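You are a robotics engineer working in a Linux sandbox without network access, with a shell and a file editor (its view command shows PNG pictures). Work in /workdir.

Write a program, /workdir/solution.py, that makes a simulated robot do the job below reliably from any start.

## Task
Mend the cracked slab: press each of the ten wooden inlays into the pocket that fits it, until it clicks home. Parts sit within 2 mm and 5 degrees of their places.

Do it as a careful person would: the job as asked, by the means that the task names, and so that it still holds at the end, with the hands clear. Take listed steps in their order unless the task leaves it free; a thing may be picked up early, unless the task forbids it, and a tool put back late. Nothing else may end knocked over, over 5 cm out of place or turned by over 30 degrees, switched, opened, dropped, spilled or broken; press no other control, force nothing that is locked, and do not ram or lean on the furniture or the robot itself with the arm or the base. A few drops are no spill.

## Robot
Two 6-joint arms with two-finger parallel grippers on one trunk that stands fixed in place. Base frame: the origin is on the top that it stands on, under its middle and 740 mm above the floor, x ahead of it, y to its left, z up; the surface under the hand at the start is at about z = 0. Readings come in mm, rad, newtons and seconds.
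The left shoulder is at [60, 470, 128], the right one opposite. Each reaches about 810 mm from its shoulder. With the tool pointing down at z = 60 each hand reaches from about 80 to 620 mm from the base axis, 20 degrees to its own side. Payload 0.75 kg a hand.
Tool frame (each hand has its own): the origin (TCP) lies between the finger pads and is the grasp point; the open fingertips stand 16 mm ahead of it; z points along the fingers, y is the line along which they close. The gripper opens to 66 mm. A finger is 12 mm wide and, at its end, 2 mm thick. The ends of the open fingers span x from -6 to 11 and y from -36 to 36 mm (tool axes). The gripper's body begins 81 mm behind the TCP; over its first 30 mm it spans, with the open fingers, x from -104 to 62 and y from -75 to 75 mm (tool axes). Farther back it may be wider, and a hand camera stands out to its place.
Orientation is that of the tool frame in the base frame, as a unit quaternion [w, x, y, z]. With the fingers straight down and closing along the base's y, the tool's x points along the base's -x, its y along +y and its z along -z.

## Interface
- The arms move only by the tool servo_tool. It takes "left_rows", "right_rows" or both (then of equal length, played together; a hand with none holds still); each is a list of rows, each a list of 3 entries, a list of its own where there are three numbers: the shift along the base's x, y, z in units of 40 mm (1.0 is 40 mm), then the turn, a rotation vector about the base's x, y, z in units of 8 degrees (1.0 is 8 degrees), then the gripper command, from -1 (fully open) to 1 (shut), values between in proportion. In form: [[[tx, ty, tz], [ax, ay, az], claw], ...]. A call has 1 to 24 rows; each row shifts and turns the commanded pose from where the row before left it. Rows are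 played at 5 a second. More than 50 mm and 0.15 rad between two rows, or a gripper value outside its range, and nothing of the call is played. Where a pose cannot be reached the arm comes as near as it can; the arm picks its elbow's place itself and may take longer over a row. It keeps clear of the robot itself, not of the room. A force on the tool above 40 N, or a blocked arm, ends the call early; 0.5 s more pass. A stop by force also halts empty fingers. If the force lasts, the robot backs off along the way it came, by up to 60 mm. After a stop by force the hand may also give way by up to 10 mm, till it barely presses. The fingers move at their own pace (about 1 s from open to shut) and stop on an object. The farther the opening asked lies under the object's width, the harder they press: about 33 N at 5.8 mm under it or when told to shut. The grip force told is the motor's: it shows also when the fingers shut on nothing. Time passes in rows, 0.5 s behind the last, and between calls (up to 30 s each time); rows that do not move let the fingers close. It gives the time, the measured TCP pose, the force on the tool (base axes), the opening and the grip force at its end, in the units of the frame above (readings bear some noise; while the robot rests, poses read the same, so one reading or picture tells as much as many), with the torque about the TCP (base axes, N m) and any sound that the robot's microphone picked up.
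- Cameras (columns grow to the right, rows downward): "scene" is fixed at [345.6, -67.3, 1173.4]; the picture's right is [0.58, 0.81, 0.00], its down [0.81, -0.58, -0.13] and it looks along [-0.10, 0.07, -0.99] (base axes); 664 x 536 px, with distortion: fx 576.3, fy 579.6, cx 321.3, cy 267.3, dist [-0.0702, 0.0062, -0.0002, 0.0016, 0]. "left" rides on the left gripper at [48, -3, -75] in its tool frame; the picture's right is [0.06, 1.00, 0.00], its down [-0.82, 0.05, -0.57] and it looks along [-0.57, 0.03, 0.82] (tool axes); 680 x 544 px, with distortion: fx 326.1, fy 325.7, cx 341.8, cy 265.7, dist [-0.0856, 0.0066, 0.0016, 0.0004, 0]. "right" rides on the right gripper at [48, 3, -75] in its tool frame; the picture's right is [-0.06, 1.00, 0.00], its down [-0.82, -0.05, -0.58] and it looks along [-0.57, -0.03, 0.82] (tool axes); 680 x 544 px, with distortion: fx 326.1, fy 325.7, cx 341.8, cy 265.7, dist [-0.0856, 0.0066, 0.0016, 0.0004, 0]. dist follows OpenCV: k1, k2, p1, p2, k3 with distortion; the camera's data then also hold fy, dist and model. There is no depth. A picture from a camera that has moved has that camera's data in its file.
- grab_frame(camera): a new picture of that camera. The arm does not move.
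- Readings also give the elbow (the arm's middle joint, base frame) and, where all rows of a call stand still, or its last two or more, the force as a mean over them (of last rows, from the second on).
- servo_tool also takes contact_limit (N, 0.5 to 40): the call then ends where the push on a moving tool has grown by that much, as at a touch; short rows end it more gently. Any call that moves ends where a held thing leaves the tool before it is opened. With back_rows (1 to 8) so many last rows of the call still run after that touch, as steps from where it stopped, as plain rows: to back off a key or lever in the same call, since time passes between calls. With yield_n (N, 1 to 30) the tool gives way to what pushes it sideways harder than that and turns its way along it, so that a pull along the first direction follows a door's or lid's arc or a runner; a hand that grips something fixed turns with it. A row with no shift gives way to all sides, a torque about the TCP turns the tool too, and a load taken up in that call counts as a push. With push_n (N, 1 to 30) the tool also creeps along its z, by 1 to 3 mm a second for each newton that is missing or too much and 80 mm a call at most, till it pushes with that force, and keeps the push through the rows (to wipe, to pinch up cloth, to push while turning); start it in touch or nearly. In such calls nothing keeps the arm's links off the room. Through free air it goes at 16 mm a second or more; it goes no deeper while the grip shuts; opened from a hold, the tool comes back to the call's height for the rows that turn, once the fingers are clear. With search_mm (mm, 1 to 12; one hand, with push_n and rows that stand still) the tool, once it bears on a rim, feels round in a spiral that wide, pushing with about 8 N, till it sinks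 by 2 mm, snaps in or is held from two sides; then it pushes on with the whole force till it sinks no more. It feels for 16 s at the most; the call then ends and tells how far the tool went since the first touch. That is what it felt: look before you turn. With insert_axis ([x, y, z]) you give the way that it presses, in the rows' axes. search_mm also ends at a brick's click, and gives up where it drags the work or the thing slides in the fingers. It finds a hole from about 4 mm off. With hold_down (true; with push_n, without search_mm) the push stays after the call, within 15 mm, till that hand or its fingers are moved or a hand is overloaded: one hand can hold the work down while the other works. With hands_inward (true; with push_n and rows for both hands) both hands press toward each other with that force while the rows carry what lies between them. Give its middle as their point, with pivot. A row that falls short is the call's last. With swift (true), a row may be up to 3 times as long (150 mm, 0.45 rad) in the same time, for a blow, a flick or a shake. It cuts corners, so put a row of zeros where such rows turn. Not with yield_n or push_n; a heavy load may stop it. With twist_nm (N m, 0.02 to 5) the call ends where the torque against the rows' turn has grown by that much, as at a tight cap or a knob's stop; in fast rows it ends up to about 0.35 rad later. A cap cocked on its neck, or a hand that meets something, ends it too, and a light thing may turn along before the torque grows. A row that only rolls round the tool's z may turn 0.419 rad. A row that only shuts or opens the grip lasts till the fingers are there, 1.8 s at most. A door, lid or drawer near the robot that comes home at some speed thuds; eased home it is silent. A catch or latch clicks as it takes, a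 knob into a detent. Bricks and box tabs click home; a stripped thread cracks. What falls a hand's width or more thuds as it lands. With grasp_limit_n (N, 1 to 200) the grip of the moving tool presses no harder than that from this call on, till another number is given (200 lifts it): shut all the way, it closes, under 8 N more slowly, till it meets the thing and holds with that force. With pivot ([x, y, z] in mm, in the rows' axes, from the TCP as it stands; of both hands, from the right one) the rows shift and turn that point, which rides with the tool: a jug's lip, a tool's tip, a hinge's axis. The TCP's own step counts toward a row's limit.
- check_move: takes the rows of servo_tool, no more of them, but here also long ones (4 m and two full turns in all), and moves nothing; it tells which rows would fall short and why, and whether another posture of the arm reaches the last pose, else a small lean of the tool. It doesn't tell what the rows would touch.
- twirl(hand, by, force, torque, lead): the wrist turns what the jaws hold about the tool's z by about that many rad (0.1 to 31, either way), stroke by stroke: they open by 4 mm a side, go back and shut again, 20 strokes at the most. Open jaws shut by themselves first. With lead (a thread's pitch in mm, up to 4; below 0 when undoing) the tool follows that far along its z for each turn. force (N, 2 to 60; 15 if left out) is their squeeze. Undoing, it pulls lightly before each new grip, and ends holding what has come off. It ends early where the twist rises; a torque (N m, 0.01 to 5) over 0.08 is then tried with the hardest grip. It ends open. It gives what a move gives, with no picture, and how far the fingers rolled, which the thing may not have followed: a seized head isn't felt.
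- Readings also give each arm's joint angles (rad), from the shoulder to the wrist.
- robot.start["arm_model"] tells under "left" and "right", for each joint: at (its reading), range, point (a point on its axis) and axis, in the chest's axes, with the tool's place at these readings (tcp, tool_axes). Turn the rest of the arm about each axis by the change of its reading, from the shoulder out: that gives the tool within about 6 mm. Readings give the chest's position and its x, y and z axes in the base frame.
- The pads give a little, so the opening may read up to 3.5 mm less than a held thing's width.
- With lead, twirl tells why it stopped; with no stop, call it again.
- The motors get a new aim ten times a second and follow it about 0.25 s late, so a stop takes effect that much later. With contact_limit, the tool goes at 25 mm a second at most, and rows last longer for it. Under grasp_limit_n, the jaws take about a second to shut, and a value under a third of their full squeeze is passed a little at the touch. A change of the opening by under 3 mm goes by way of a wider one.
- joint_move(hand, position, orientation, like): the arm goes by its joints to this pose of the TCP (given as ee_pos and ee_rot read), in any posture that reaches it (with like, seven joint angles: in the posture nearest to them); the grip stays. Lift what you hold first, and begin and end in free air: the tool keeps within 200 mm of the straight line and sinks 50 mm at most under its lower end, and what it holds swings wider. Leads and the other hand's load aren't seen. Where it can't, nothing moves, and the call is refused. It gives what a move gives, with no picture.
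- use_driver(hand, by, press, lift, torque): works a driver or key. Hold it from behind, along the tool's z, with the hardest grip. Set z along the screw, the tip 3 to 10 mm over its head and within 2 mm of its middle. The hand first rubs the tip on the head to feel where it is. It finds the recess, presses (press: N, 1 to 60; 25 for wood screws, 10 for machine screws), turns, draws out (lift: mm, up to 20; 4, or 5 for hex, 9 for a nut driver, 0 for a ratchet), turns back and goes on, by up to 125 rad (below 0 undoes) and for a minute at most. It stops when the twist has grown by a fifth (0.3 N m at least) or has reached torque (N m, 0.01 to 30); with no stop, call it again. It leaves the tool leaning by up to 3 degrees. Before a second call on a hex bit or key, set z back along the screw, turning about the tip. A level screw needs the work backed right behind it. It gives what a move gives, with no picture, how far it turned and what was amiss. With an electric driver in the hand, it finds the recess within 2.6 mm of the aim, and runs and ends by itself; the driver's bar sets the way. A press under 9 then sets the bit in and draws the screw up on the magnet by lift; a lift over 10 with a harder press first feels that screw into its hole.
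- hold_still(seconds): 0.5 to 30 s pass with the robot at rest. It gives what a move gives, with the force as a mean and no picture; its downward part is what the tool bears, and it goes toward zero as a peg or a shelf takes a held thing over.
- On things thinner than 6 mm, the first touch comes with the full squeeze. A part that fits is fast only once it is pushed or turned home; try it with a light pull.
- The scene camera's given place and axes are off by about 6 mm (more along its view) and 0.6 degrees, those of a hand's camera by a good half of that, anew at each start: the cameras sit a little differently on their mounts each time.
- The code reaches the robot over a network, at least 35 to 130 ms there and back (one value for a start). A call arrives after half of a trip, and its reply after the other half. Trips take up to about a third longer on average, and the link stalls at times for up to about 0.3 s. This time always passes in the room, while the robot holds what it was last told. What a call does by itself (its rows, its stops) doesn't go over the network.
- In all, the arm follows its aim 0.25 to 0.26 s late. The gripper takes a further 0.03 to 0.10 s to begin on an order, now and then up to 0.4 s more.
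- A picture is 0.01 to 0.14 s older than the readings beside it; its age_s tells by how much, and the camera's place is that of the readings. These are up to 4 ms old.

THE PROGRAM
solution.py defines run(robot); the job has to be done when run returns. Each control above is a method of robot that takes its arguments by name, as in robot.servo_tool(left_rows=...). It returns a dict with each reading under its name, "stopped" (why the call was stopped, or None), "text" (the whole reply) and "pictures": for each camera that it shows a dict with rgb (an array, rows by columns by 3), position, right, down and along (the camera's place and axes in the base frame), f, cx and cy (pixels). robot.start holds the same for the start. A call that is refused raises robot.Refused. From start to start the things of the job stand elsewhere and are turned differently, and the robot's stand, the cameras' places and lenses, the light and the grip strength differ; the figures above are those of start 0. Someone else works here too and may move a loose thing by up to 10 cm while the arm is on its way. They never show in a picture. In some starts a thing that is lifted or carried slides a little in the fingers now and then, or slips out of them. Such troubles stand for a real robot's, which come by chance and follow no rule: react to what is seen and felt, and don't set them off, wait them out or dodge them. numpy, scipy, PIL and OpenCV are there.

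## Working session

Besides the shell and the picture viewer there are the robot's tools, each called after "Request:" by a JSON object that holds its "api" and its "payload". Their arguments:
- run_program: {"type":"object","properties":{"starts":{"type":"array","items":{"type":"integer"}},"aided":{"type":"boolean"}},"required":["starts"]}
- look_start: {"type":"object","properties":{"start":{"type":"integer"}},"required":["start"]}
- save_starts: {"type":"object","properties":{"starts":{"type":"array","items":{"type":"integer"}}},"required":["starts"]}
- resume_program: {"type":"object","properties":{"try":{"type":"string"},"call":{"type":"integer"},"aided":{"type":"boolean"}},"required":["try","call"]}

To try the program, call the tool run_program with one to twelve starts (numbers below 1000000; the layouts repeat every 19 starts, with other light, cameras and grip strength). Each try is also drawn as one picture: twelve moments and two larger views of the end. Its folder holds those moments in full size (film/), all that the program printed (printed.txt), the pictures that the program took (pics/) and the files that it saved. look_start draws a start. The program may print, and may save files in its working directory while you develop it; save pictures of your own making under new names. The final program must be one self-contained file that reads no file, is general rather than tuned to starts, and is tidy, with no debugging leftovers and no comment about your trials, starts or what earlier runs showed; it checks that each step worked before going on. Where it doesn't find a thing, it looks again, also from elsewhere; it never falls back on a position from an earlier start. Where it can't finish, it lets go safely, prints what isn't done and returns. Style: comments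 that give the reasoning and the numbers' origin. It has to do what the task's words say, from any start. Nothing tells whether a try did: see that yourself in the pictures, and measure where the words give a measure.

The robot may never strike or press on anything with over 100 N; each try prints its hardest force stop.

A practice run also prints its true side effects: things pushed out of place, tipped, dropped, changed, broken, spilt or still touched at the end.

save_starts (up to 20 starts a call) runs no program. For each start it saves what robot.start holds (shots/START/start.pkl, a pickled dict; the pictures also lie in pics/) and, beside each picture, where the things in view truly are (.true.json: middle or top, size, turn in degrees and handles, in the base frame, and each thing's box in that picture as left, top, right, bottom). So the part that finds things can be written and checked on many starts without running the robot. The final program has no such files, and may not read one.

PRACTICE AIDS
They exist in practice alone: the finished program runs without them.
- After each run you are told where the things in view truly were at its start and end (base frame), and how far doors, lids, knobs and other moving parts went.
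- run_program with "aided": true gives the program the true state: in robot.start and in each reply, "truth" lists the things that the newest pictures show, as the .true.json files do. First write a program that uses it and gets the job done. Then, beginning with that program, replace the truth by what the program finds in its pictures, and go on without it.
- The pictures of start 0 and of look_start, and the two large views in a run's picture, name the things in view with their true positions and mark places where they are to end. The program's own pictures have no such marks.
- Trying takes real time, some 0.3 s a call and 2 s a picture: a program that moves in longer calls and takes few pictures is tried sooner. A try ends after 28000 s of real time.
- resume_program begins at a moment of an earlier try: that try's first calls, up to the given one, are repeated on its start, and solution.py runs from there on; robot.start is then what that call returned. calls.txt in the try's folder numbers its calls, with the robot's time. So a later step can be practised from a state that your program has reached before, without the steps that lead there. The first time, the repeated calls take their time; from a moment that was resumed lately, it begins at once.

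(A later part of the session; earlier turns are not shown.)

```bash
cd /workdir && cat plan.py
```

```text
from arm import *

# ---------------------------------------------------------------------------
# What is known of the table, and where the hand fits
# ---------------------------------------------------------------------------
GRIP_DEPTH = 7.5      # of the fingertips below the inlay's top; 10 mm stay above the slab
HEADROOM = 18         # the arm may sag 6 mm below its way


def lattice(*spans):
    """Points at most 25 mm apart that fill a box."""
    return np.array(list(itertools.product(*(np.linspace(a, b, int((b - a) / 25) + 2) for a, b in spans))))


# The hand in the tool's frame: rail, motor, camera and wrist, as the pictures show them.
BODY = np.concatenate([lattice((-35, 35), (-74, 74), (-105, -81)), lattice((-110, -40), (-30, 30), (-150, -81)),
                       lattice((41, 65), (-24, 24), (-110, -70)), lattice((-36, 36), (-36, 36), (-210, -140))])


def finger_points(opening):
    rings = [(16, -2, 8, 2.4), (8, -5, 9.5, 5.7), (0, -8, 11, 9), (-12, -12, 13.5, 14),
             (-24, -17, 16, 19), (-42, -24, 22, 42), (-72, -32, 31, 44)]    # z, from x, to x, thickness
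    return np.array([(x, side * (opening / 2 + y), z) for z, x0, x1, thickness in rings
                     for x in (x0, x1) for y in (0, thickness) for side in (-1, 1)])


def inlay_points(kind):
    return lattice((-kind.length / 2, kind.length / 2), (-kind.width / 2, kind.width / 2), (0, INLAY_HEIGHT))


def symmetries(kind):
    """The turns that leave an inlay's shape as it is."""
    return poses_round(yaw=range(0, 360, 15 if kind.round else 180))


class Room:
    def __init__(self, arms):
        self.arms = arms
        self.slab = None
        self.borders = None    # the table's least and greatest x and y
        self.loose = []
        self.started = []      # kinds in their pockets that have not clicked yet
        self.seated = []
        self.fallen = {}       # kinds that have fallen and are not found yet, and where from
        self.sought = False    # whether they have been looked for since the last one fell
        self.upset = set()     # kinds that may have turned over
        self.relays = Counter()    # how often each kind has been set down
        self.shunned = []      # the tool's poses in steps that failed

    @property
    def filled(self):
        return self.seated + self.started

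    @property
    def missing(self):
        return [kind for kind in KINDS if kind not in self.filled]

    @property
    def lost(self):
        held = [arm.held for arm in self.arms if arm.held]
        return bool(self.fallen) or len(self.missing) > len(self.loose + held)

    @property
    def inlays(self):
        return self.loose + [Piece(kind, self.slab @ seat(kind)) for kind in self.filled]

    @property
    def cruise(self):
        """A height that clears everything; a lost inlay may lie on its side on the others."""
        tops = [apply(piece.T, SHAPES[piece.kind].corners)[:, 2].max() for piece in self.loose]
        return max(tops + [SLAB_TOP + PROUD + 30 * self.lost]) + HEADROOM

    def relief(self, points):
        """Height of the table, the slab, a pocket's floor or a seated inlay under points."""
        cells = np.rint(np.clip(apply(inv(self.slab), points), -250, 250)).astype(int) + 250
        return height_map(tuple(self.filled))[cells[..., 0], cells[..., 1]]

    def fixed_clearance(self, points):
        """Distance of points from the wall at the table's far edge and from the robot's stand."""
        middle = np.mean([arm.shoulder[:2] for arm in self.arms], axis=0)
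        # Uprights as x and y, radius and height: the trunk, its foot, each arm's plate and column.
        uprights = [(middle + (-80, 0), 22, 2000), (middle + (-75, 0), 52, 35)]
        for arm in self.arms:
            uprights += [(arm.shoulder[:2] + (-15, 0), 100, 25), (arm.shoulder[:2], 70, 200)]
        gaps = [np.maximum(np.linalg.norm(points[..., :2] - xy, axis=-1) - radius, points[..., 2] - top)
                for xy, radius, top in uprights]
        return np.min(gaps + [self.borders[1][0] - 10 - points[..., 0]], axis=0)

    def clearance(self, points, inlays, top=SLAB_TOP + PROUD):
        """Distance of points from the fixed things, from the slab up to that top, and from these inlays."""
        slab = np.maximum(beyond_slab(apply(inv(self.slab), points)), points[..., 2] - top)
        return np.min([self.fixed_clearance(points), slab] + [piece.distance(points) for piece in inlays], axis=0)

    def strain(self, arm, tools):
        """Cost of the stretch: the straighter the arm, the more it sags."""
        reach = np.linalg.norm(placed(tools, WRIST[None])[:, 0] - arm.shoulder, axis=1)
        return np.where(reach > FULL_REACH, np.inf, (np.maximum(reach - 530, 0) / 28) ** 2)

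    def aversion(self, tools):
        """Cost that makes a new attempt differ from those that failed."""
        cost = np.zeros(len(tools))
        for failed in self.shunned:
            near = np.linalg.norm(tools[:, :3, 3] - failed[:3, 3], axis=1) < 40
            cost += 6 * near * np.exp(-((tools[:, :3, :3] - failed[:3, :3]) ** 2).sum((1, 2)) / 0.15)
        return cost

    def effort(self, arm, tools, opening=None, skip=None):
        """Cost of tool poses for stretch, earlier failures and crowding; infinite where they won't do."""
        cost = self.strain(arm, tools) + self.aversion(tools)
        near = np.isfinite(cost)
        if near.any():
            body = placed(tools[near], BODY)
            room = np.minimum(self.clearance(body, self.loose), body[..., 2]).min(1)
            cost[near] += np.where(room < 8, np.inf, (np.maximum(38 - room, 0) / 10) ** 2)
            if opening is not None:
                fingers = placed(tools[near], finger_points(opening))
                others = [piece for piece in self.inlays if piece is not skip]
                room = np.minimum(self.clearance(fingers, others, SLAB_TOP), fingers[..., 2]).min(1)
                cost[near] += np.where(room < -3, np.inf, (np.maximum(10 - room, 0) / 3) ** 2)
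        return cost

    def above_ground(self, tool, opening):
        """The tool, raised as far as its fingertips need to stay off the table or the slab."""
        tips = apply(tool, finger_points(opening)[:16])
        ground = SLAB_TOP * (beyond_slab(apply(inv(self.slab), tips)) < -3)
        return shifted(tool, (0, 0, max((ground + 1.5 - tips[:, 2]).max(), 0)))

    def obstructed(self, piece):
        """Whether another inlay lies on or next to this one's pocket."""
        points = apply(self.slab @ pose((*piece.kind.pocket, 0)), inlay_points(piece.kind))
        return any(other.distance(points).min() < 20 for other in self.loose if other is not piece and not other.plain)

    def add(self, piece):
        """Enter an inlay that has been made out, in place of vaguer sightings of it."""
        self.loose = [old for old in self.loose
                      if (old.kind != piece.kind if old.sharp else piece.distance(old.middle) > 12)] + [piece]
        if self.fallen.pop(piece.kind, None) is not None or not piece.plain:
            self.upset.add(piece.kind)
        return piece

    def lose(self, piece):
        """Take note that an inlay has to be found anew."""
        self.loose = [other for other in self.loose if other is not piece]
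        self.fallen[piece.kind], self.sought = piece.middle, False

    def note(self, view, found, tolerance):
        """Bring the list of loose inlays up to date with what a picture shows."""
        table = view.colours[0]
        found, kept = list(found), []
        for old in self.loose:
            new = min(found, key=lambda piece: np.linalg.norm(piece.middle - old.middle), default=None)
            distance = np.inf if new is None else np.linalg.norm(new.middle - old.middle)
            pixels = view.pixels(old.middle + lifted(old.kind.outline()[:, ::-1] * 0.2, 0))
            if distance < 25:
                found.remove(new)
                kept.append(old if not old.plain or old.sharp and not new.sharp and distance < tolerance else new)
            elif not (view.shows(pixels).all() and table[tuple(pixels.astype(int).T[::-1])].all()):
                kept.append(old)    # hidden, but not seen to be gone
        self.loose = kept + found


# ---------------------------------------------------------------------------
# Choosing a grasp, a way into the pocket, or a place to hand the inlay over
# ---------------------------------------------------------------------------
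MOST_LEAN = 20      # degrees, for pressing in; the fingertips' corners then still clear the slab
LONGEST_PINCH = OPEN - 9
RELEASE = 20        # mm by which the jaws open to let go
RELAY = 9           # the cost of setting an inlay down on the way; an easy grasp costs 0 to 2
QUARTER_TURN = 25   # the cost of each quarter turn that an inlay still needs to lie right way up


@dataclass
class Grasp:
    cost: float
    arm: Arm
    piece: Piece
    tool: np.ndarray      # the tool's pose in the inlay's frame, before the fingers shut
    held: np.ndarray      # the inlay's pose in the tool's frame, after it
    opening: float
    width: float          # of the inlay between the fingers
    at_waist: bool


def grip_pose(lean, roll=0, depth=GRIP_DEPTH):
    """The tool in an inlay's frame: fingers across the waist, leaning along the length."""
    tip = INLAY_HEIGHT - depth + 5 * abs(np.sin(lean * DEG))    # the tip is 10 mm wide
    return pose((0, 0, tip), (roll * DEG, 0, 0)) @ pose(turn=(0, lean * DEG, 0)) @ DOWN @ pose(-TIP)


def well_held(held):
    """Whether a grip will do for pressing in: at least 4 mm deep, but leaving most of the pocket's depth free."""
    tips = apply(inv(held.T), finger_points(0)[:8])[:, 2].min()
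    return held.sharp and 9 < tips < INLAY_HEIGHT - 4 and -held.T[2, 2] > np.cos((MOST_LEAN + 4) * DEG)


def own_crowding(arm, q, opening):
    """Cost of nearing the arm's own column, which the robot keeps clear of by its readings.

    The radii are those at which check_move begins to object, give or take 12 mm.
    """
    points = apply(arm.chain.forward(q)[0], np.concatenate([finger_points(opening), BODY]))
    radius = np.linalg.norm(points[:, :2] - arm.chain.points[0, :2], axis=1)
    room = (radius - np.interp(points[:, 2], (20, 65, 110), (117, 102, 83))).min()
    return np.inf if room < -10 else (max(16 - room, 0) / 3) ** 2


def cheapest(arm, tools, costs, opening=30):
    """Index and cost of the best pose that the arm can take."""
    best, least = None, np.inf
    for i in np.argsort(costs)[:40]:
        q = arm.joints_for(tools[i]) if costs[i] < least else None
        cost = np.inf if q is None else costs[i] + own_crowding(arm, q, opening)
        if cost < least:
            best, least = i, cost
    return best, least


def plan_seating(room, arm, kind, held):
    """The best way round for a held inlay in its pocket: its pose on the slab's top, and the cost."""
    places = pose((*kind.pocket, 0)) @ symmetries(kind)
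    tools = room.slab @ places @ inv(held)
    costs = room.effort(arm, tools) + room.strain(arm, pose((0, 0, 25)) @ tools) / 4
    i, cost = cheapest(arm, tools, costs)
    return (None if i is None else places[i]), cost


def seating_cost(room, arm, kind):
    """What it costs this arm to seat an inlay that it has grasped well."""
    return min(plan_seating(room, arm, kind, inv(grip_pose(lean)))[1] + (lean / 12) ** 2 for lean in (0, -14, 14))


def relay_cost(room, kind):
    """What it costs to set an inlay down and let the better placed arm seat it; more each time."""
    return RELAY * (1 + room.relays[kind] / 2) + min(min(seating_cost(room, arm, kind) for arm in room.arms), 100)


def plan_grasp(room, arm, piece):
    """The arm's best grasp across the waist, counting what must follow; None if there is none.

    Beyond the plain reach the tool leans outward. The jaws then also come in askew,
    and turn the inlay into line as they shut.
    """
    kind, best = piece.kind, None
    side = FLIP if piece.T[2, 2] < 0 else np.eye(4)
    relay, width = relay_cost(room, kind), kind.waist or kind.width
    plain = [(lean, 0, 0) for lean in (0, -7, 7, -14, 14, -MOST_LEAN, MOST_LEAN)]
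    steep = [(lean, 0, 0) for lean in (-28, 28, -35, 35)]
    askew = [] if kind.round else [(lean, roll, skew) for lean in (0, -20, 20, -28, 28, -35, 35)
                                   for roll in (0, -12, 12, -22, 22) for skew in (0, -18, 18, -35, 35) if roll or skew]
    for lean, roll, skew in plain + steep + askew:
        direct = (lean, roll, skew) in plain
        cost = (lean / 12) ** 2 + (roll / 5) ** 2 + (skew / 12) ** 2
        if best is not None and cost + relay * (not direct) >= best.cost:
            continue
        # A grasp that only serves to move the inlay may go deeper, and is the surer for it.
        depth = GRIP_DEPTH if direct else INLAY_HEIGHT / 2
        opening = width + (15 if kind.round else 20) + 0.55 * abs(skew)
        turns = side @ symmetries(kind) @ pose(turn=(0, 0, skew * DEG)) @ grip_pose(lean, roll, depth)
        tools = piece.T @ turns
        tilt = (np.maximum(np.arccos(-tools[:, 2, 2].clip(-1, 1)) - 35 * DEG, 0) / (3 * DEG)) ** 2
        costs = room.effort(arm, tools, opening, piece) + tilt
        i, effort = cheapest(arm, tools, costs, opening)
        if i is None:
            continue
        held = inv(side @ grip_pose(lean, 0, depth))
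        seating = plan_seating(room, arm, kind, held)[1] if direct and piece.plain else np.inf
        cost += effort + min(seating, relay + landing(kind, held)[1])
        if best is None or cost < best.cost:
            best = Grasp(cost, arm, piece, turns[i], held, opening, width, True)
    return best


def landing(kind, held):
    """The best pose in which the hand can set a held inlay on the table, and its cost."""
    tool, options = inv(held), []
    for up in faces_of(kind, -tool[:3, 2]):
        floor = (SHAPES[kind].corners @ up).min()
        room = (apply(tool, BODY) @ up).min() - floor
        # From its side, an inlay too long for the jaws has to be stood on end first.
        turns = 1 - up[2] + abs(up[1]) * (kind.length > LONGEST_PINCH)
        cost = QUARTER_TURN * turns + (max(26 - room, 0) / 5) ** 2 + 1000 * (room < 10)
        options.append((pose((0, 0, -floor)) @ turned_up(up), cost))
    return min(options, key=lambda option: option[1])


def pinches(kind, up):
    """Grasps through the middle of an inlay that has this side up: their cost, the tool's pose, the width.

    The hand can lean 38 degrees with its motor down and 52 with its camera down before
    it nears the table. So one grasp can give an inlay a quarter turn about the jaws' line.
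    """
    if kind.round:
        lines = [unit(np.cross(up, EZ))] if abs(up[2]) < 0.95 else poses_round(yaw=range(0, 180, 20))[:, :3, 0]
        lines = [(line, kind.width) for line in lines]
    else:
        lines = [(EY, kind.waist)] + [(EX, kind.length)] * (kind.length <= LONGEST_PINCH)
    for (line, width), side, lean in itertools.product(lines + [(EZ, INLAY_HEIGHT)], (-1, 1), (-38, -25, -12, 0, 12, 25, 38)):
        y = side * line
        z = pose(turn=y * lean * DEG)[:3, :3] @ unit(y * (y @ up) - up)
        if abs(line @ up) > 0.72 or line is EY and abs(z[2]) < 0.55:
            continue    # a jaw would have to get under it, or would meet a wing
        # Entering at the waist's edge, a slanting finger bears on both flanks of the notch.
        tip = (z - np.sign(z[2]) * EZ) * INLAY_HEIGHT / 2 if line is EY else 3 * z
        tool = MIDDLE @ pose(tip)
        tool[:3, :3] = np.c_[np.cross(y, z), y, z]
        tool = tool @ pose(-TIP)
        yield (lean / 30) ** 2 + landing(kind, inv(tool))[1], tool, width


def plan_pinch(room, arm, piece):
    """The arm's best grasp to turn an inlay, or to move it from an awkward place; None if there is none."""
    grasps, relay = [], relay_cost(room, piece.kind)
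    for cost, tool, width in pinches(piece.kind, piece.T[2, :3]):
        opening = min(width + 22, OPEN)
        tools = room.above_ground(piece.T @ tool, opening)[None]
        held = inv(tools[0]) @ piece.T
        # Of one that lies in a pocket, the pads may not reach the widest part.
        x, y, z = (apply(held, SHAPES[piece.kind].edges.at) - TIP).T
        between_pads = y[(np.abs(x) < 5) & (z < -2)]
        i, effort = cheapest(arm, tools, room.effort(arm, tools, opening, piece), opening)
        if i is not None and len(between_pads):
            cost += (tools[0, 2, 3] - (piece.T @ tool)[2, 3]) + 15 * max(width - 1 - np.ptp(between_pads), 0)
            grasps.append(Grasp(3 + cost + effort + relay, arm, piece, tool, inv(tool), opening, width, False))
    return min(grasps, key=lambda grasp: grasp.cost, default=None)


def plan_set_down(room, arm, kind, held):
    """A free place on the table from which the next grasp leads on; None if there is none."""
    attitude, _ = landing(kind, held)
    spots = lattice((90, 600), (-450, 450))
    spots = spots[room.clearance(lifted(spots, 0), room.loose) > kind.width / 2 + 15]
    places = np.tile(poses_round(yaw=range(0, 360, 20)), (len(spots), 1, 1))
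    places[:, :2, 3] = np.repeat(spots, 18, axis=0)
    places = places @ attitude
    tools = places @ inv(held)
    if attitude[2, 2] > 0.9:
        nexts = [((lean / 10) ** 2 + min(seating_cost(room, other, kind), 100), other, grip_pose(lean))
                 for other in room.arms for lean in (0, -14, 14)]
    else:
        best = sorted(pinches(kind, attitude[2, :3]), key=lambda pinch: pinch[0])[:2]
        nexts = [(cost - best[0][0], other, tool) for other in room.arms for cost, tool, _ in best]
    free = room.clearance(placed(places, inlay_points(kind)), room.loose).min(1)
    costs = (np.where(free < 10, np.inf, (np.maximum(30 - free, 0) / 8) ** 2)
             + np.linalg.norm(places[:, :3, 3] - arm.tool[:3, 3], axis=1) / 300)
    # Stretch is quick to reckon, and tells which places are worth a closer look.
    rough = costs + room.strain(arm, tools) + np.min([cost + room.strain(other, places @ grip)
                                                      for cost, other, grip in nexts], axis=0)
    place, least = None, np.inf
    for short in np.array_split(np.argsort(rough)[:4000], 16):
        if rough[short[0]] > least - 1:
            break
        here = costs[short] + room.effort(arm, tools[short], min(arm.opening + RELEASE, OPEN))
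        here += [np.inf if cost > least or arm.joints_for(tool) is None else 0 for cost, tool in zip(here, tools[short])]
        short, here = short[here < least], here[here < least]
        for cost, other, grip in nexts:
            grips = places[short] @ grip
            i, total = cheapest(other, grips, here + cost + room.effort(other, grips, kind.width + 20))
            if total < least and cheapest(arm, tools[short[[i]]], [0])[1] < 3:
                place, least = places[short[i]], total
    return place


def plan_touch(room, point, tip):
    """The arm, and its tool's pose or None, that best bring a point of the tool's frame to a place."""
    turns = np.array([pose(point, (0, 0, yaw * DEG)) @ pose(turn=(0, lean * DEG, 0))
                      for yaw in range(0, 360, 30) for lean in (0, -12, 12, -24, 24)])
    tools = turns @ DOWN @ pose(-tip)
    costs = (np.arccos(turns[:, 2, 2].clip(-1, 1)) / (12 * DEG)) ** 2 + (1 - turns[:, 0, 0]) / 4
    plans = [(*cheapest(arm, tools, costs + room.effort(arm, tools)), arm) for arm in room.arms]
    i, _, arm = min(plans, key=lambda plan: plan[1])
    return arm, (None if i is None else tools[i])


def plan_way(room, arm, goal):
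    """Joint angles of a way to the goal: straight up, across at a safe height, straight down."""
    points = np.concatenate([finger_points(arm.opening), BODY]
                            + ([apply(arm.held.T, inlay_points(arm.held.kind))] if arm.held else []))
    first, last = arm.tool, goal
    # Half-way round from one lean to another, other parts hang lowest.
    lowest = min((points @ between(first, last, share)[2, :3]).min() for share in (0, 0.25, 0.5, 0.75, 1))

    def raised(tool):
        return arm.within_reach(shifted(tool, (0, 0, max(room.cruise - lowest - tool[2, 3], 0))))

    def drawn_in(tool):
        # Within this patch the hand may turn freely, clear of trunk, shoulder and wall.
        out = tool[:2, 3] - arm.shoulder[:2]
        xy = arm.shoulder[:2] + unit(out) * np.clip(np.linalg.norm(out), 300, 420)
        return arm.within_reach(shifted(tool, np.r_[np.maximum(xy, (230, -np.inf)) - tool[:2, 3], 10]))

    def margin(knots):
        tools = np.array([arm.corrected(arm.chain.forward(q)[0], q) for q in knots])
        return room.fixed_clearance(placed(tools, BODY)).min(1)

    first, last = raised(first), raised(last)
    ways = [arm.way([first, *via, last, goal]) for via in ([], [drawn_in(first), drawn_in(last)])]
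    ways = [knots for knots in ways if knots is not None]
    if not ways:
        raise Trouble("no way there")
    return max(ways, key=lambda knots: min(margin(knots).min(), *(margin(knots[[0, -1]]) - 3), 30))
```

```bash
cd /workdir && sed -n 1,450p vis.py
```

```text
import itertools
import re
from collections import Counter
from dataclasses import dataclass
from functools import cached_property, lru_cache

import cv2
import numpy as np
from scipy.interpolate import CubicSpline
from scipy.spatial import ConvexHull
from scipy.spatial.transform import Rotation

# ---------------------------------------------------------------------------
# Rigid poses: 4 x 4 matrices, mm and rad
# ---------------------------------------------------------------------------
DEG = np.pi / 180
EX, EY, EZ = np.eye(3)


def pose(shift=(0, 0, 0), turn=(0, 0, 0)):
    T = np.eye(4)
    T[:3, :3] = Rotation.from_rotvec(np.array(turn, float)).as_matrix()
    T[:3, 3] = shift
    return T


def inv(T):
    out = np.eye(4)
    out[:3, :3] = T[:3, :3].T
    out[:3, 3] = -T[:3, :3].T @ T[:3, 3]
    return out


def apply(T, points):
    return np.asarray(points, float) @ T[:3, :3].T + T[:3, 3]


def placed(poses, points):
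    """The points under each of many poses."""
    return points @ poses[:, :3, :3].transpose(0, 2, 1) + poses[:, None, :3, 3]


def steps(limit, step):
    return np.arange(-int(limit / step), int(limit / step) + 1) * step


def poses_round(x=(0,), y=(0,), z=(0,), roll=(0,), pitch=(0,), yaw=(0,)):
    """Every combination of these shifts (mm) and turns (degrees)."""
    turns = np.array([pose(turn=np.multiply(turn, DEG)) for turn in itertools.product(roll, pitch, yaw)])
    poses = np.repeat(turns[None], len(x) * len(y) * len(z), 0)
    poses[:, :, :3, 3] = np.array(list(itertools.product(x, y, z)))[:, None]
    return poses.reshape(-1, 4, 4)


def turn_of(T):
    return Rotation.from_matrix(T[:3, :3]).as_rotvec()


def six(T):
    """Shift and rotation vector of a pose, as one vector."""
    return np.r_[T[:3, 3], turn_of(T)]


def unit(v):
    return v / (np.linalg.norm(v, axis=-1, keepdims=True) + 1e-12)


# ---------------------------------------------------------------------------
# The drawing of the work, measured in rectified hand-camera pictures
# ---------------------------------------------------------------------------
INLAY_HEIGHT = 22.0
CHAMFER = 1.0
SLAB_TOP = 30.0
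SLAB_HALF_LENGTH = 220.0
POCKET_DEPTH = 12.0
PROUD = INLAY_HEIGHT - POCKET_DEPTH
PLAY = 0.3            # between an inlay and its pocket, on each side


@dataclass(frozen=True)
class Kind:
    """An inlay's shape, and its pocket's middle on the slab (x across, y along)."""
    name: str
    length: float
    width: float
    waist: float      # 0 for a round inlay
    pocket: tuple

    @property
    def round(self):
        return self.waist == 0

    def outline(self, grow=0.0):
        """Corners of the outline, anticlockwise, with the length along x."""
        if self.round:
            a = np.arange(40) * np.pi / 20
            return (self.width / 2 + grow) * np.c_[np.cos(a), np.sin(a)]
        slope = (self.width - self.waist) / self.length
        side = grow * np.hypot(1, slope)
        x, y, w = self.length / 2 + grow, self.width / 2 + side + slope * grow, self.waist / 2 + side
        return np.array([[x, y], [0, w], [-x, y], [-x, -y], [0, -w], [x, -y]])


KINDS = [
    Kind("butterfly 40", 40, 19.2, 7.9, (1.3, -128.0)),
    Kind("butterfly 56", 56, 20.2, 8.3, (2.1, -80.0)),
    Kind("butterfly 72", 72, 30.2, 12.5, (11.5, -28.0)),
    Kind("butterfly 48", 48, 24.2, 9.9, (-3.9, 23.85)),
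    Kind("butterfly 80", 80, 23.3, 9.6, (-4.7, 75.75)),
    Kind("butterfly 64", 64, 27.3, 11.2, (-12.1, 129.7)),
    Kind("butterfly 88", 88, 31.3, 12.8, (3.9, 184.7)),
    Kind("round 22", 22, 22, 0, (-40.7, -175.95)),
    Kind("round 30", 30, 30, 0, (41.1, -181.95)),
    Kind("round 16", 16, 16, 0, (63.1, 21.8)),
]

# Borders of the pale sapwood bands (x at even steps from y = -220 to 220), with
# the way towards the pale side, and those of the blue crack (y = -156 to 220).
BAND_BORDERS = [
    (1, [-93.8, -96.1, -97.6, -97.8, -96.1, -93.8, -91.6, -90.5, -90.0, -89.8, -88.7,
         -86.9, -85.6, -85.8, -87.6, -90.3, -92.6, -93.7, -93.7, -94.3, -95.1]),
    (-1, [86.9, 87.7, 88.1, 88.2, 89.5, 91.6, 94.3, 96.0, 96.1, 94.8, 93.0,
          91.8, 91.2, 90.9, 90.0, 87.8, 85.5, 83.8, 83.9, 85.6, 87.6]),
]
BAND_WIDTH = 10.0
CRACK_BORDERS = [
    (1, [-5.9, -1.5, 0.5, 0.3, -0.1, 0.8, 4.2, 7.8, 10.2, 9.2, 4.5, -0.6, -6.2,
         -7.6, -7.4, -7.2, -6.9, -10.4, -12.6, -14.5, -13.1, -7.4, -2.9, 3.1, 3.7, 2.8]),
    (-1, [-3.8, 0.5, 2.4, 2.3, 1.8, 3.2, 6.1, 10.5, 12.8, 11.9, 8.1, 1.8, -1.9,
          -4.4, -3.8, -2.2, -3.5, -4.9, -8.7, -9.7, -7.4, -3.3, 4.2, 7.5, 10.1, 9.1]),
]

# Mixes of red, green and blue that grow across an edge.
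REDDER = (1.0, 0.0, 0.0)
BRIGHTER = (0.4, 0.4, 0.2)
BLUER = (-0.7, 0.0, 0.7)
GREENER = (-0.8, 0.8, 0.0)
ANY_CHANGE = (0.0, 0.0, 0.0)


@dataclass
class Edges:
    """Points on a thing's edges, in its own frame."""
    at: np.ndarray
    along: np.ndarray
    across: np.ndarray    # towards the side where the colour mix is greater
    mix: np.ndarray
    blur: np.ndarray      # how unsure the edge's place is, in pixels

    @staticmethod
    def make(at, along, across, mix, blur=0.3):
        at = np.asarray(at, float)
        wide = [np.broadcast_to(np.asarray(v, float), at.shape) for v in (along, across, mix)]
        return Edges(at, *wide, np.full(len(at), blur))

    @staticmethod
    def line(a, b, across, mix, step=2.0, margin=1.5, blur=0.3):
        a, b = np.asarray(a, float), np.asarray(b, float)
        length = np.linalg.norm(b - a)
        s = np.linspace(margin, length - margin, max(2, int((length - 2 * margin) / step) + 1))
        return Edges.make(a + s[:, None] * unit(b - a), unit(b - a), across, mix, blur)

    @staticmethod
    def join(parts):
        return Edges(*(np.concatenate(column) for column in zip(*(vars(p).values() for p in parts))))

    def pick(self, which):
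        return Edges(*(column[which] for column in vars(self).values()))

    def moved(self, T):
        R = T[:3, :3].T
        return Edges(apply(T, self.at), self.along @ R, self.across @ R, self.mix, self.blur)


def lifted(xy, z):
    return np.c_[xy, np.full(len(xy), float(z))]


def rim(kind, grow, z, mix, step=2.0, blur=0.3):
    """The outline of an inlay or pocket at one height; 'across' points outward."""
    if kind.round:
        radius = kind.width / 2 + grow
        a = np.linspace(0, 2 * np.pi, int(2 * np.pi * radius / min(step, 1.5)), endpoint=False)
        out = lifted(np.c_[np.cos(a), np.sin(a)], 0)
        return Edges.make(radius * out + (0, 0, z), np.cross((0, 0, 1), out), out, mix, blur)
    corners = lifted(kind.outline(grow), z)
    return Edges.join([Edges.line(a, b, unit(np.cross(b - a, (0, 0, 1))), mix, step, blur=blur)
                       for a, b in zip(corners, np.roll(corners, -1, 0))])


def curve(knots, y0, y1, y, side, mix, blur):
    spline = CubicSpline(np.linspace(y0, y1, len(knots)), knots)
    along = unit(lifted(np.c_[spline(y, 1), np.ones(len(y))], 0))
    return Edges.make(lifted(np.c_[spline(y), y], 0), along, side * np.cross(along, (0, 0, 1)), mix, blur)


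def slab_edges(eye, filled=()):
    """Lines on the slab's top, which is the plane z = 0 of the slab's frame."""
    parts = [rim(k, PLAY, 0, REDDER).moved(pose((*k.pocket, 0))) for k in KINDS if k not in filled]
    y = np.arange(-215, 216, 4.0)
    for side, knots in BAND_BORDERS:
        parts.append(curve(knots, -220, 220, y, side, REDDER, 0.5))
        parts.append(curve(np.add(knots, side * BAND_WIDTH), -220, 220, y, -side, BRIGHTER, 1.5))
    y = np.array([v for v in np.arange(-150, 218, 2.5)
                  if all(abs(v - k.pocket[1]) > k.waist / 2 + 3 for k in KINDS if not k.round)])
    parts += [curve(knots, -156, 220, y, side, BLUER, 0.4) for side, knots in CRACK_BORDERS]
    for side in (-1, 1):
        # From beyond the end, its sawn face shows, and the green begins at its foot.
        end = side * SLAB_HALF_LENGTH
        z = 0 if side * eye[1] < SLAB_HALF_LENGTH else -SLAB_TOP
        parts.append(Edges.line((-82, end, z), (76, end, z), (0, side, 0), GREENER, 3.0, blur=0.5))
    return Edges.join(parts)


# ---------------------------------------------------------------------------
# Pictures, and fitting a thing's edges to them
# ---------------------------------------------------------------------------
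WOOD = 0.14    # the least that counts as wood; see View.colours


class View:
    ray_tables = {}

    def __init__(self, picture):
        self.rgb = np.asarray(picture["rgb"]).astype(np.float32)
        self.focal = np.array([picture["f"], picture.get("fy", picture["f"])], float)
        self.middle = np.array([picture["cx"], picture["cy"]], float)
        self.dist = np.asarray(picture.get("dist", np.zeros(5)), float)
        self.told = np.eye(4)     # the camera's pose as the robot reckons it
        self.told[:3, :3] = Rotation.from_matrix(
            np.array([picture[axis] for axis in ("right", "down", "along")]).T).as_matrix()
        self.told[:3, 3] = picture["position"]
        self.camera = self.told   # the best knowledge of that pose
        self.blocked = np.zeros(self.rgb.shape[:2], np.uint8)

    def project(self, points):
        """Pixels of points given in the camera's frame."""
        k1, k2, p1, p2, k3 = self.dist
        z = np.maximum(points[..., 2], 1.0)
        x, y = points[..., 0] / z, points[..., 1] / z
        r2 = np.minimum(x * x + y * y, 3.5)    # the lens model holds no farther out
        k = 1 + r2 * (k1 + r2 * (k2 + r2 * k3))
        return np.stack([x * k + 2 * p1 * x * y + p2 * (r2 + 2 * x * x),
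                         y * k + 2 * p2 * x * y + p1 * (r2 + 2 * y * y)], -1) * self.focal + self.middle

    def pixels(self, points):
        """Pixels of points given in the base frame."""
        return self.project(apply(inv(self.camera), points))

    @cached_property
    def rays(self):
        """Each pixel's line of sight in the camera's frame; worked out once for a lens."""
        lens = (*self.focal, *self.middle, *self.dist)
        if lens not in self.ray_tables:
            seen = (np.dstack(np.indices(self.blocked.shape)[::-1]) - self.middle) / self.focal
            ray = np.dstack([seen, np.ones(self.blocked.shape)])
            for _ in range(8):
                ray[..., :2] += seen - (self.project(ray) - self.middle) / self.focal
            self.ray_tables[lens] = ray.astype(np.float32)
        return self.ray_tables[lens]

    def ground(self, z):
        """For each pixel, the x and y where its line of sight meets a level plane."""
        rays = self.rays @ self.camera[:3, :3].T.astype(np.float32)
        return self.camera[:2, 3] + rays[..., :2] * (z - self.camera[2, 3]) / np.minimum(rays[..., 2:], -1e-3)

    def plan(self, image, middle, z, half, step=1.0):
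        """A square of the picture as seen from above: rows along x, columns along y."""
        ticks = np.arange(-half, half + step / 2, step)
        x, y = np.meshgrid(middle[0] + ticks, middle[1] + ticks, indexing="ij")
        pixels = self.pixels(np.dstack([x, y, np.full_like(x, z)])).astype(np.float32)
        return cv2.remap(image.astype(np.float32), pixels, None, cv2.INTER_LINEAR)

    @cached_property
    def colours(self):
        """Where the green table shows, and how much each pixel looks like wood.

        The table's own colour serves as white balance. Against it the woods reach
        0.3 to 0.6, or half of that in shade, and the grey robot stays under 0.1.
        """
        smooth = cv2.GaussianBlur(self.rgb, (0, 0), 0.8) + 4
        green = cv2.GaussianBlur(np.log(smooth) @ np.float32([-1, 2, -1]), (0, 0), 1)
        r, g, b = np.moveaxis(smooth - 4, -1, 0)
        glaring = (r > 248) & (r > g - 2) & (b < r - 25)    # pale wood, with its red cut off at white
        lit = (g > 51) & ~glaring
        table = lit & (green > np.percentile(green[lit], 92) - 0.15)
        r, g, b = np.moveaxis(smooth / np.median(smooth[table], 0), -1, 0)
        wood = np.maximum(r - g - 0.6 * np.maximum(b - g, 0), np.where(glaring, 0.3, -1))
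        return table & (wood < WOOD), wood    # yellow wood has as much green in it as the table

    def shows(self, pixels, blocked=None, border=5):
        h, w = self.blocked.shape
        u, v = np.moveaxis(np.rint(np.clip(pixels, -1, 9999)).astype(int), -1, 0)
        inside = (u >= border) & (u < w - border) & (v >= border) & (v < h - border)
        mask = self.blocked if blocked is None else blocked
        return inside & (mask[np.clip(v, 0, h - 1), np.clip(u, 0, w - 1)] == 0)

    def cover(self, solids, margin=0):
        """Mask of the pixels that convex solids (corners in the camera's frame) take up."""
        mask = np.zeros_like(self.blocked)
        for corners in solids:
            flat = (corners[:, :2] / np.maximum(corners[:, 2:], 1.0)).astype(np.float32)
            hull = cv2.convexHull(flat)[:, 0]
            t = np.linspace(0, 1, 8, endpoint=False)[:, None]
            border = np.concatenate([a + t * (b - a) for a, b in zip(hull, np.roll(hull, -1, 0))])
            pixels = np.clip(self.project(lifted(border, 1)), -3000, 3000)
            cv2.fillPoly(mask, [np.rint(pixels * 8).astype(np.int32)], 1, shift=3)
        if margin:
            mask = cv2.dilate(mask, cv2.getStructuringElement(cv2.MORPH_ELLIPSE, (2 * margin + 1,) * 2))
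        return mask

    def lines(self, edges, T):
        """Mask of the pixels on and next to a thing's edges."""
        mask = np.zeros_like(self.blocked)
        ends = self.project(apply(T, np.stack([edges.at - 2 * edges.along, edges.at + 2 * edges.along], 1)))
        cv2.polylines(mask, list(np.rint(np.clip(ends, -3000, 3000)).astype(np.int32)), False, 1, 5)
        return mask

    def trace(self, edges, T):
        """Pixels of the edge points, and the picture's direction across each edge."""
        pixels = self.project(apply(T, edges.at))
        along = unit(self.project(apply(T, edges.at + 0.1 * edges.along)) - pixels)
        normal = along[:, ::-1] * (1, -1)
        side = self.project(apply(T, edges.at + 0.1 * edges.across)) - pixels
        return pixels, normal * np.where((side * normal).sum(1) < 0, -1, 1)[:, None]

    def seek(self, pixels, normal, mix, reach):
        """Distance along each normal to the edge that shows there, and its contrast."""
        s = np.arange(-reach - 1.5, reach + 1.6, 0.5)
        t = np.arange(-2, 3.0)
        grid = (pixels[:, None, None] + s[None, :, None, None] * normal[:, None, None]
                + t[None, None, :, None] * (normal[:, ::-1] * (1, -1))[:, None, None])
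        grid = grid.reshape(len(pixels), -1, 2).astype(np.float32)
        profile = cv2.remap(self.rgb, grid, None, cv2.INTER_CUBIC, borderMode=cv2.BORDER_REPLICATE)
        profile = profile.reshape(len(pixels), len(s), len(t), 3).mean(2)
        step = profile[:, 4:] - profile[:, :-4]
        slope = np.where(mix.any(1)[:, None], (step * mix[:, None]).sum(2),
                         np.linalg.norm(step, axis=2) / 1.5)
        s = s[3:-3]
        before, here, after = slope[:, :-2], slope[:, 1:-1], slope[:, 2:]
        # Of the peaks, a strong one near the expected place wins.
        merit = np.where((here >= before) & (here > after), here, 0) / (1 + (s / reach) ** 2)
        i, k = np.arange(len(pixels)), merit.argmax(1)
        a, b, c = before[i, k], here[i, k], after[i, k]
        shift = np.clip(0.25 * (a - c) / np.minimum(a - 2 * b + c, -1e-6), -0.25, 0.25)
        return s[k] + shift, np.where(merit[i, k] > 0, b, 0)


@dataclass(eq=False)
class Fit:
    T: np.ndarray         # the thing's pose in the camera's frame
    share: float          # of the edge points in view, those that lie on an edge
    count: int            # the number of these

    @property
    def merit(self):
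        return self.share * self.count


def best_fit(fits):
    return max(fits, key=lambda fit: fit.merit)


def carried(T):
    """Takes a small shift and turn, given in a frame T, to the frame that T is given in."""
    R = T[:3, :3]
    out = np.zeros((6, 6))
    out[:3, :3] = out[3:, 3:] = R
    out[:3, 3:] = np.cross(T[:3, 3], R.T).T
    return out


def spread(mm, degrees):
    """Covariance of a shift and a turn with these standard deviations."""
    return np.diag(np.r_[np.broadcast_to(mm, 3), np.broadcast_to(degrees, 3) * DEG] ** 2)


def fit_edges(view, edges_at, T, prior, prior_cov, reach, blocked=None):
    """Move a thing from the pose T until its edges lie on those in the picture.

    The edges are sought within so many pixels at first, and ever nearer as the pose
    comes to rest. The prior pose (with its covariance in the thing's frame) decides
    what they leave open.
    """
    prior_info = np.linalg.inv(prior_cov)
    rounds = 0
    while True:
        edges = edges_at(T)
        edges = edges.pick(view.shows(view.project(apply(T, edges.at)), blocked))
        if len(edges.at) < 8:
            return Fit(T, 0.0, 0)
        stride = len(edges.at) // 300 + 1 if reach > 3 else 1
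        edges = edges.pick(slice(None, None, stride))
        pixels, normal = view.trace(edges, T)
        distance, contrast = view.seek(pixels, normal, edges.mix, reach)
        found = pixels + distance[:, None] * normal
        trust = np.clip((contrast - 2.5) / 8, 0, 1)    # grain alone reaches about 3 levels

        def miss(T):
            return ((found - view.project(apply(T, edges.at))) * normal).sum(1)

        for _ in range(3):
            r = miss(T)
            J = np.array([(r - miss(T @ pose(d[:3], d[3:]))) / d.sum()
                          for d in np.diag([1e-2] * 3 + [1e-4] * 3)]).T
            # Neighbouring points share their errors, so each counts as a third.
            scale = np.maximum(edges.blur * 1.5, reach / 4)
            weight = stride * trust / (1 + (r / scale) ** 2) / edges.blur ** 2 / 3
            info = J.T @ (J * weight[:, None]) + prior_info
            step = np.linalg.solve(info, J.T @ (weight * r) + prior_info @ six(inv(T) @ prior))
            T = T @ pose(step[:3], step[3:])
        rounds += 1
        if rounds == 4 or np.percentile(np.abs(miss(T) - distance), 95) < reach / 10:
            if reach <= 1.5:
                good = (np.abs(miss(T)) < 0.5 + edges.blur) & (trust > 0.1)
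                return Fit(T, float(good.mean()), int(good.sum()))
            reach, rounds = max(reach * 0.55, 1.5), 0


def best_guesses(view, edges, guesses, blur, keep, blocked=None, weigh=None):
    """Of many poses, those that lay the edges along steps of the right colour."""
    smooth = cv2.GaussianBlur(view.rgb, (0, 0), blur)
    gx, gy = (cv2.Sobel(smooth, cv2.CV_32F, *d, ksize=3) * blur / 8 for d in ((1, 0), (0, 1)))
    h, w = view.blocked.shape
    guesses = np.asarray(guesses)
    signed = edges.mix.any(1)
    scores = []
    for poses in np.array_split(guesses, len(guesses) // 300 + 1):
        pixels = view.project(placed(poses, edges.at))
        normal = unit(view.project(placed(poses, edges.at + edges.along)) - pixels)[..., ::-1] * (1, -1)
        if signed.any():
            side = view.project(placed(poses, edges.at + edges.across)) - pixels
            normal *= np.sign((side * normal).sum(-1, keepdims=True))
        u = np.clip(np.rint(pixels[..., 0]), 0, w - 1).astype(int)
        v = np.clip(np.rint(pixels[..., 1]), 0, h - 1).astype(int)
        across = gx[v, u] * normal[..., :1] + gy[v, u] * normal[..., 1:]
        along = gx[v, u] * normal[..., 1:] - gy[v, u] * normal[..., :1]
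        a = np.where(signed, (across * edges.mix).sum(-1), np.linalg.norm(across, axis=-1))
        b = np.where(signed, np.abs((along * edges.mix).sum(-1)), np.linalg.norm(along, axis=-1))
        weight = view.shows(pixels, blocked) * (1 if weigh is None else weigh(poses))
        scores.append((weight * (a - b) / (np.hypot(a, b) + 4)).sum(1))
    return guesses[np.argsort(-np.concatenate(scores))[:keep]]


def walls_of(corners):
    """The planes that bound a convex solid."""
    return np.unique(ConvexHull(corners).equations.round(6), axis=0)


def hides(solids, points, eye, grow):
```

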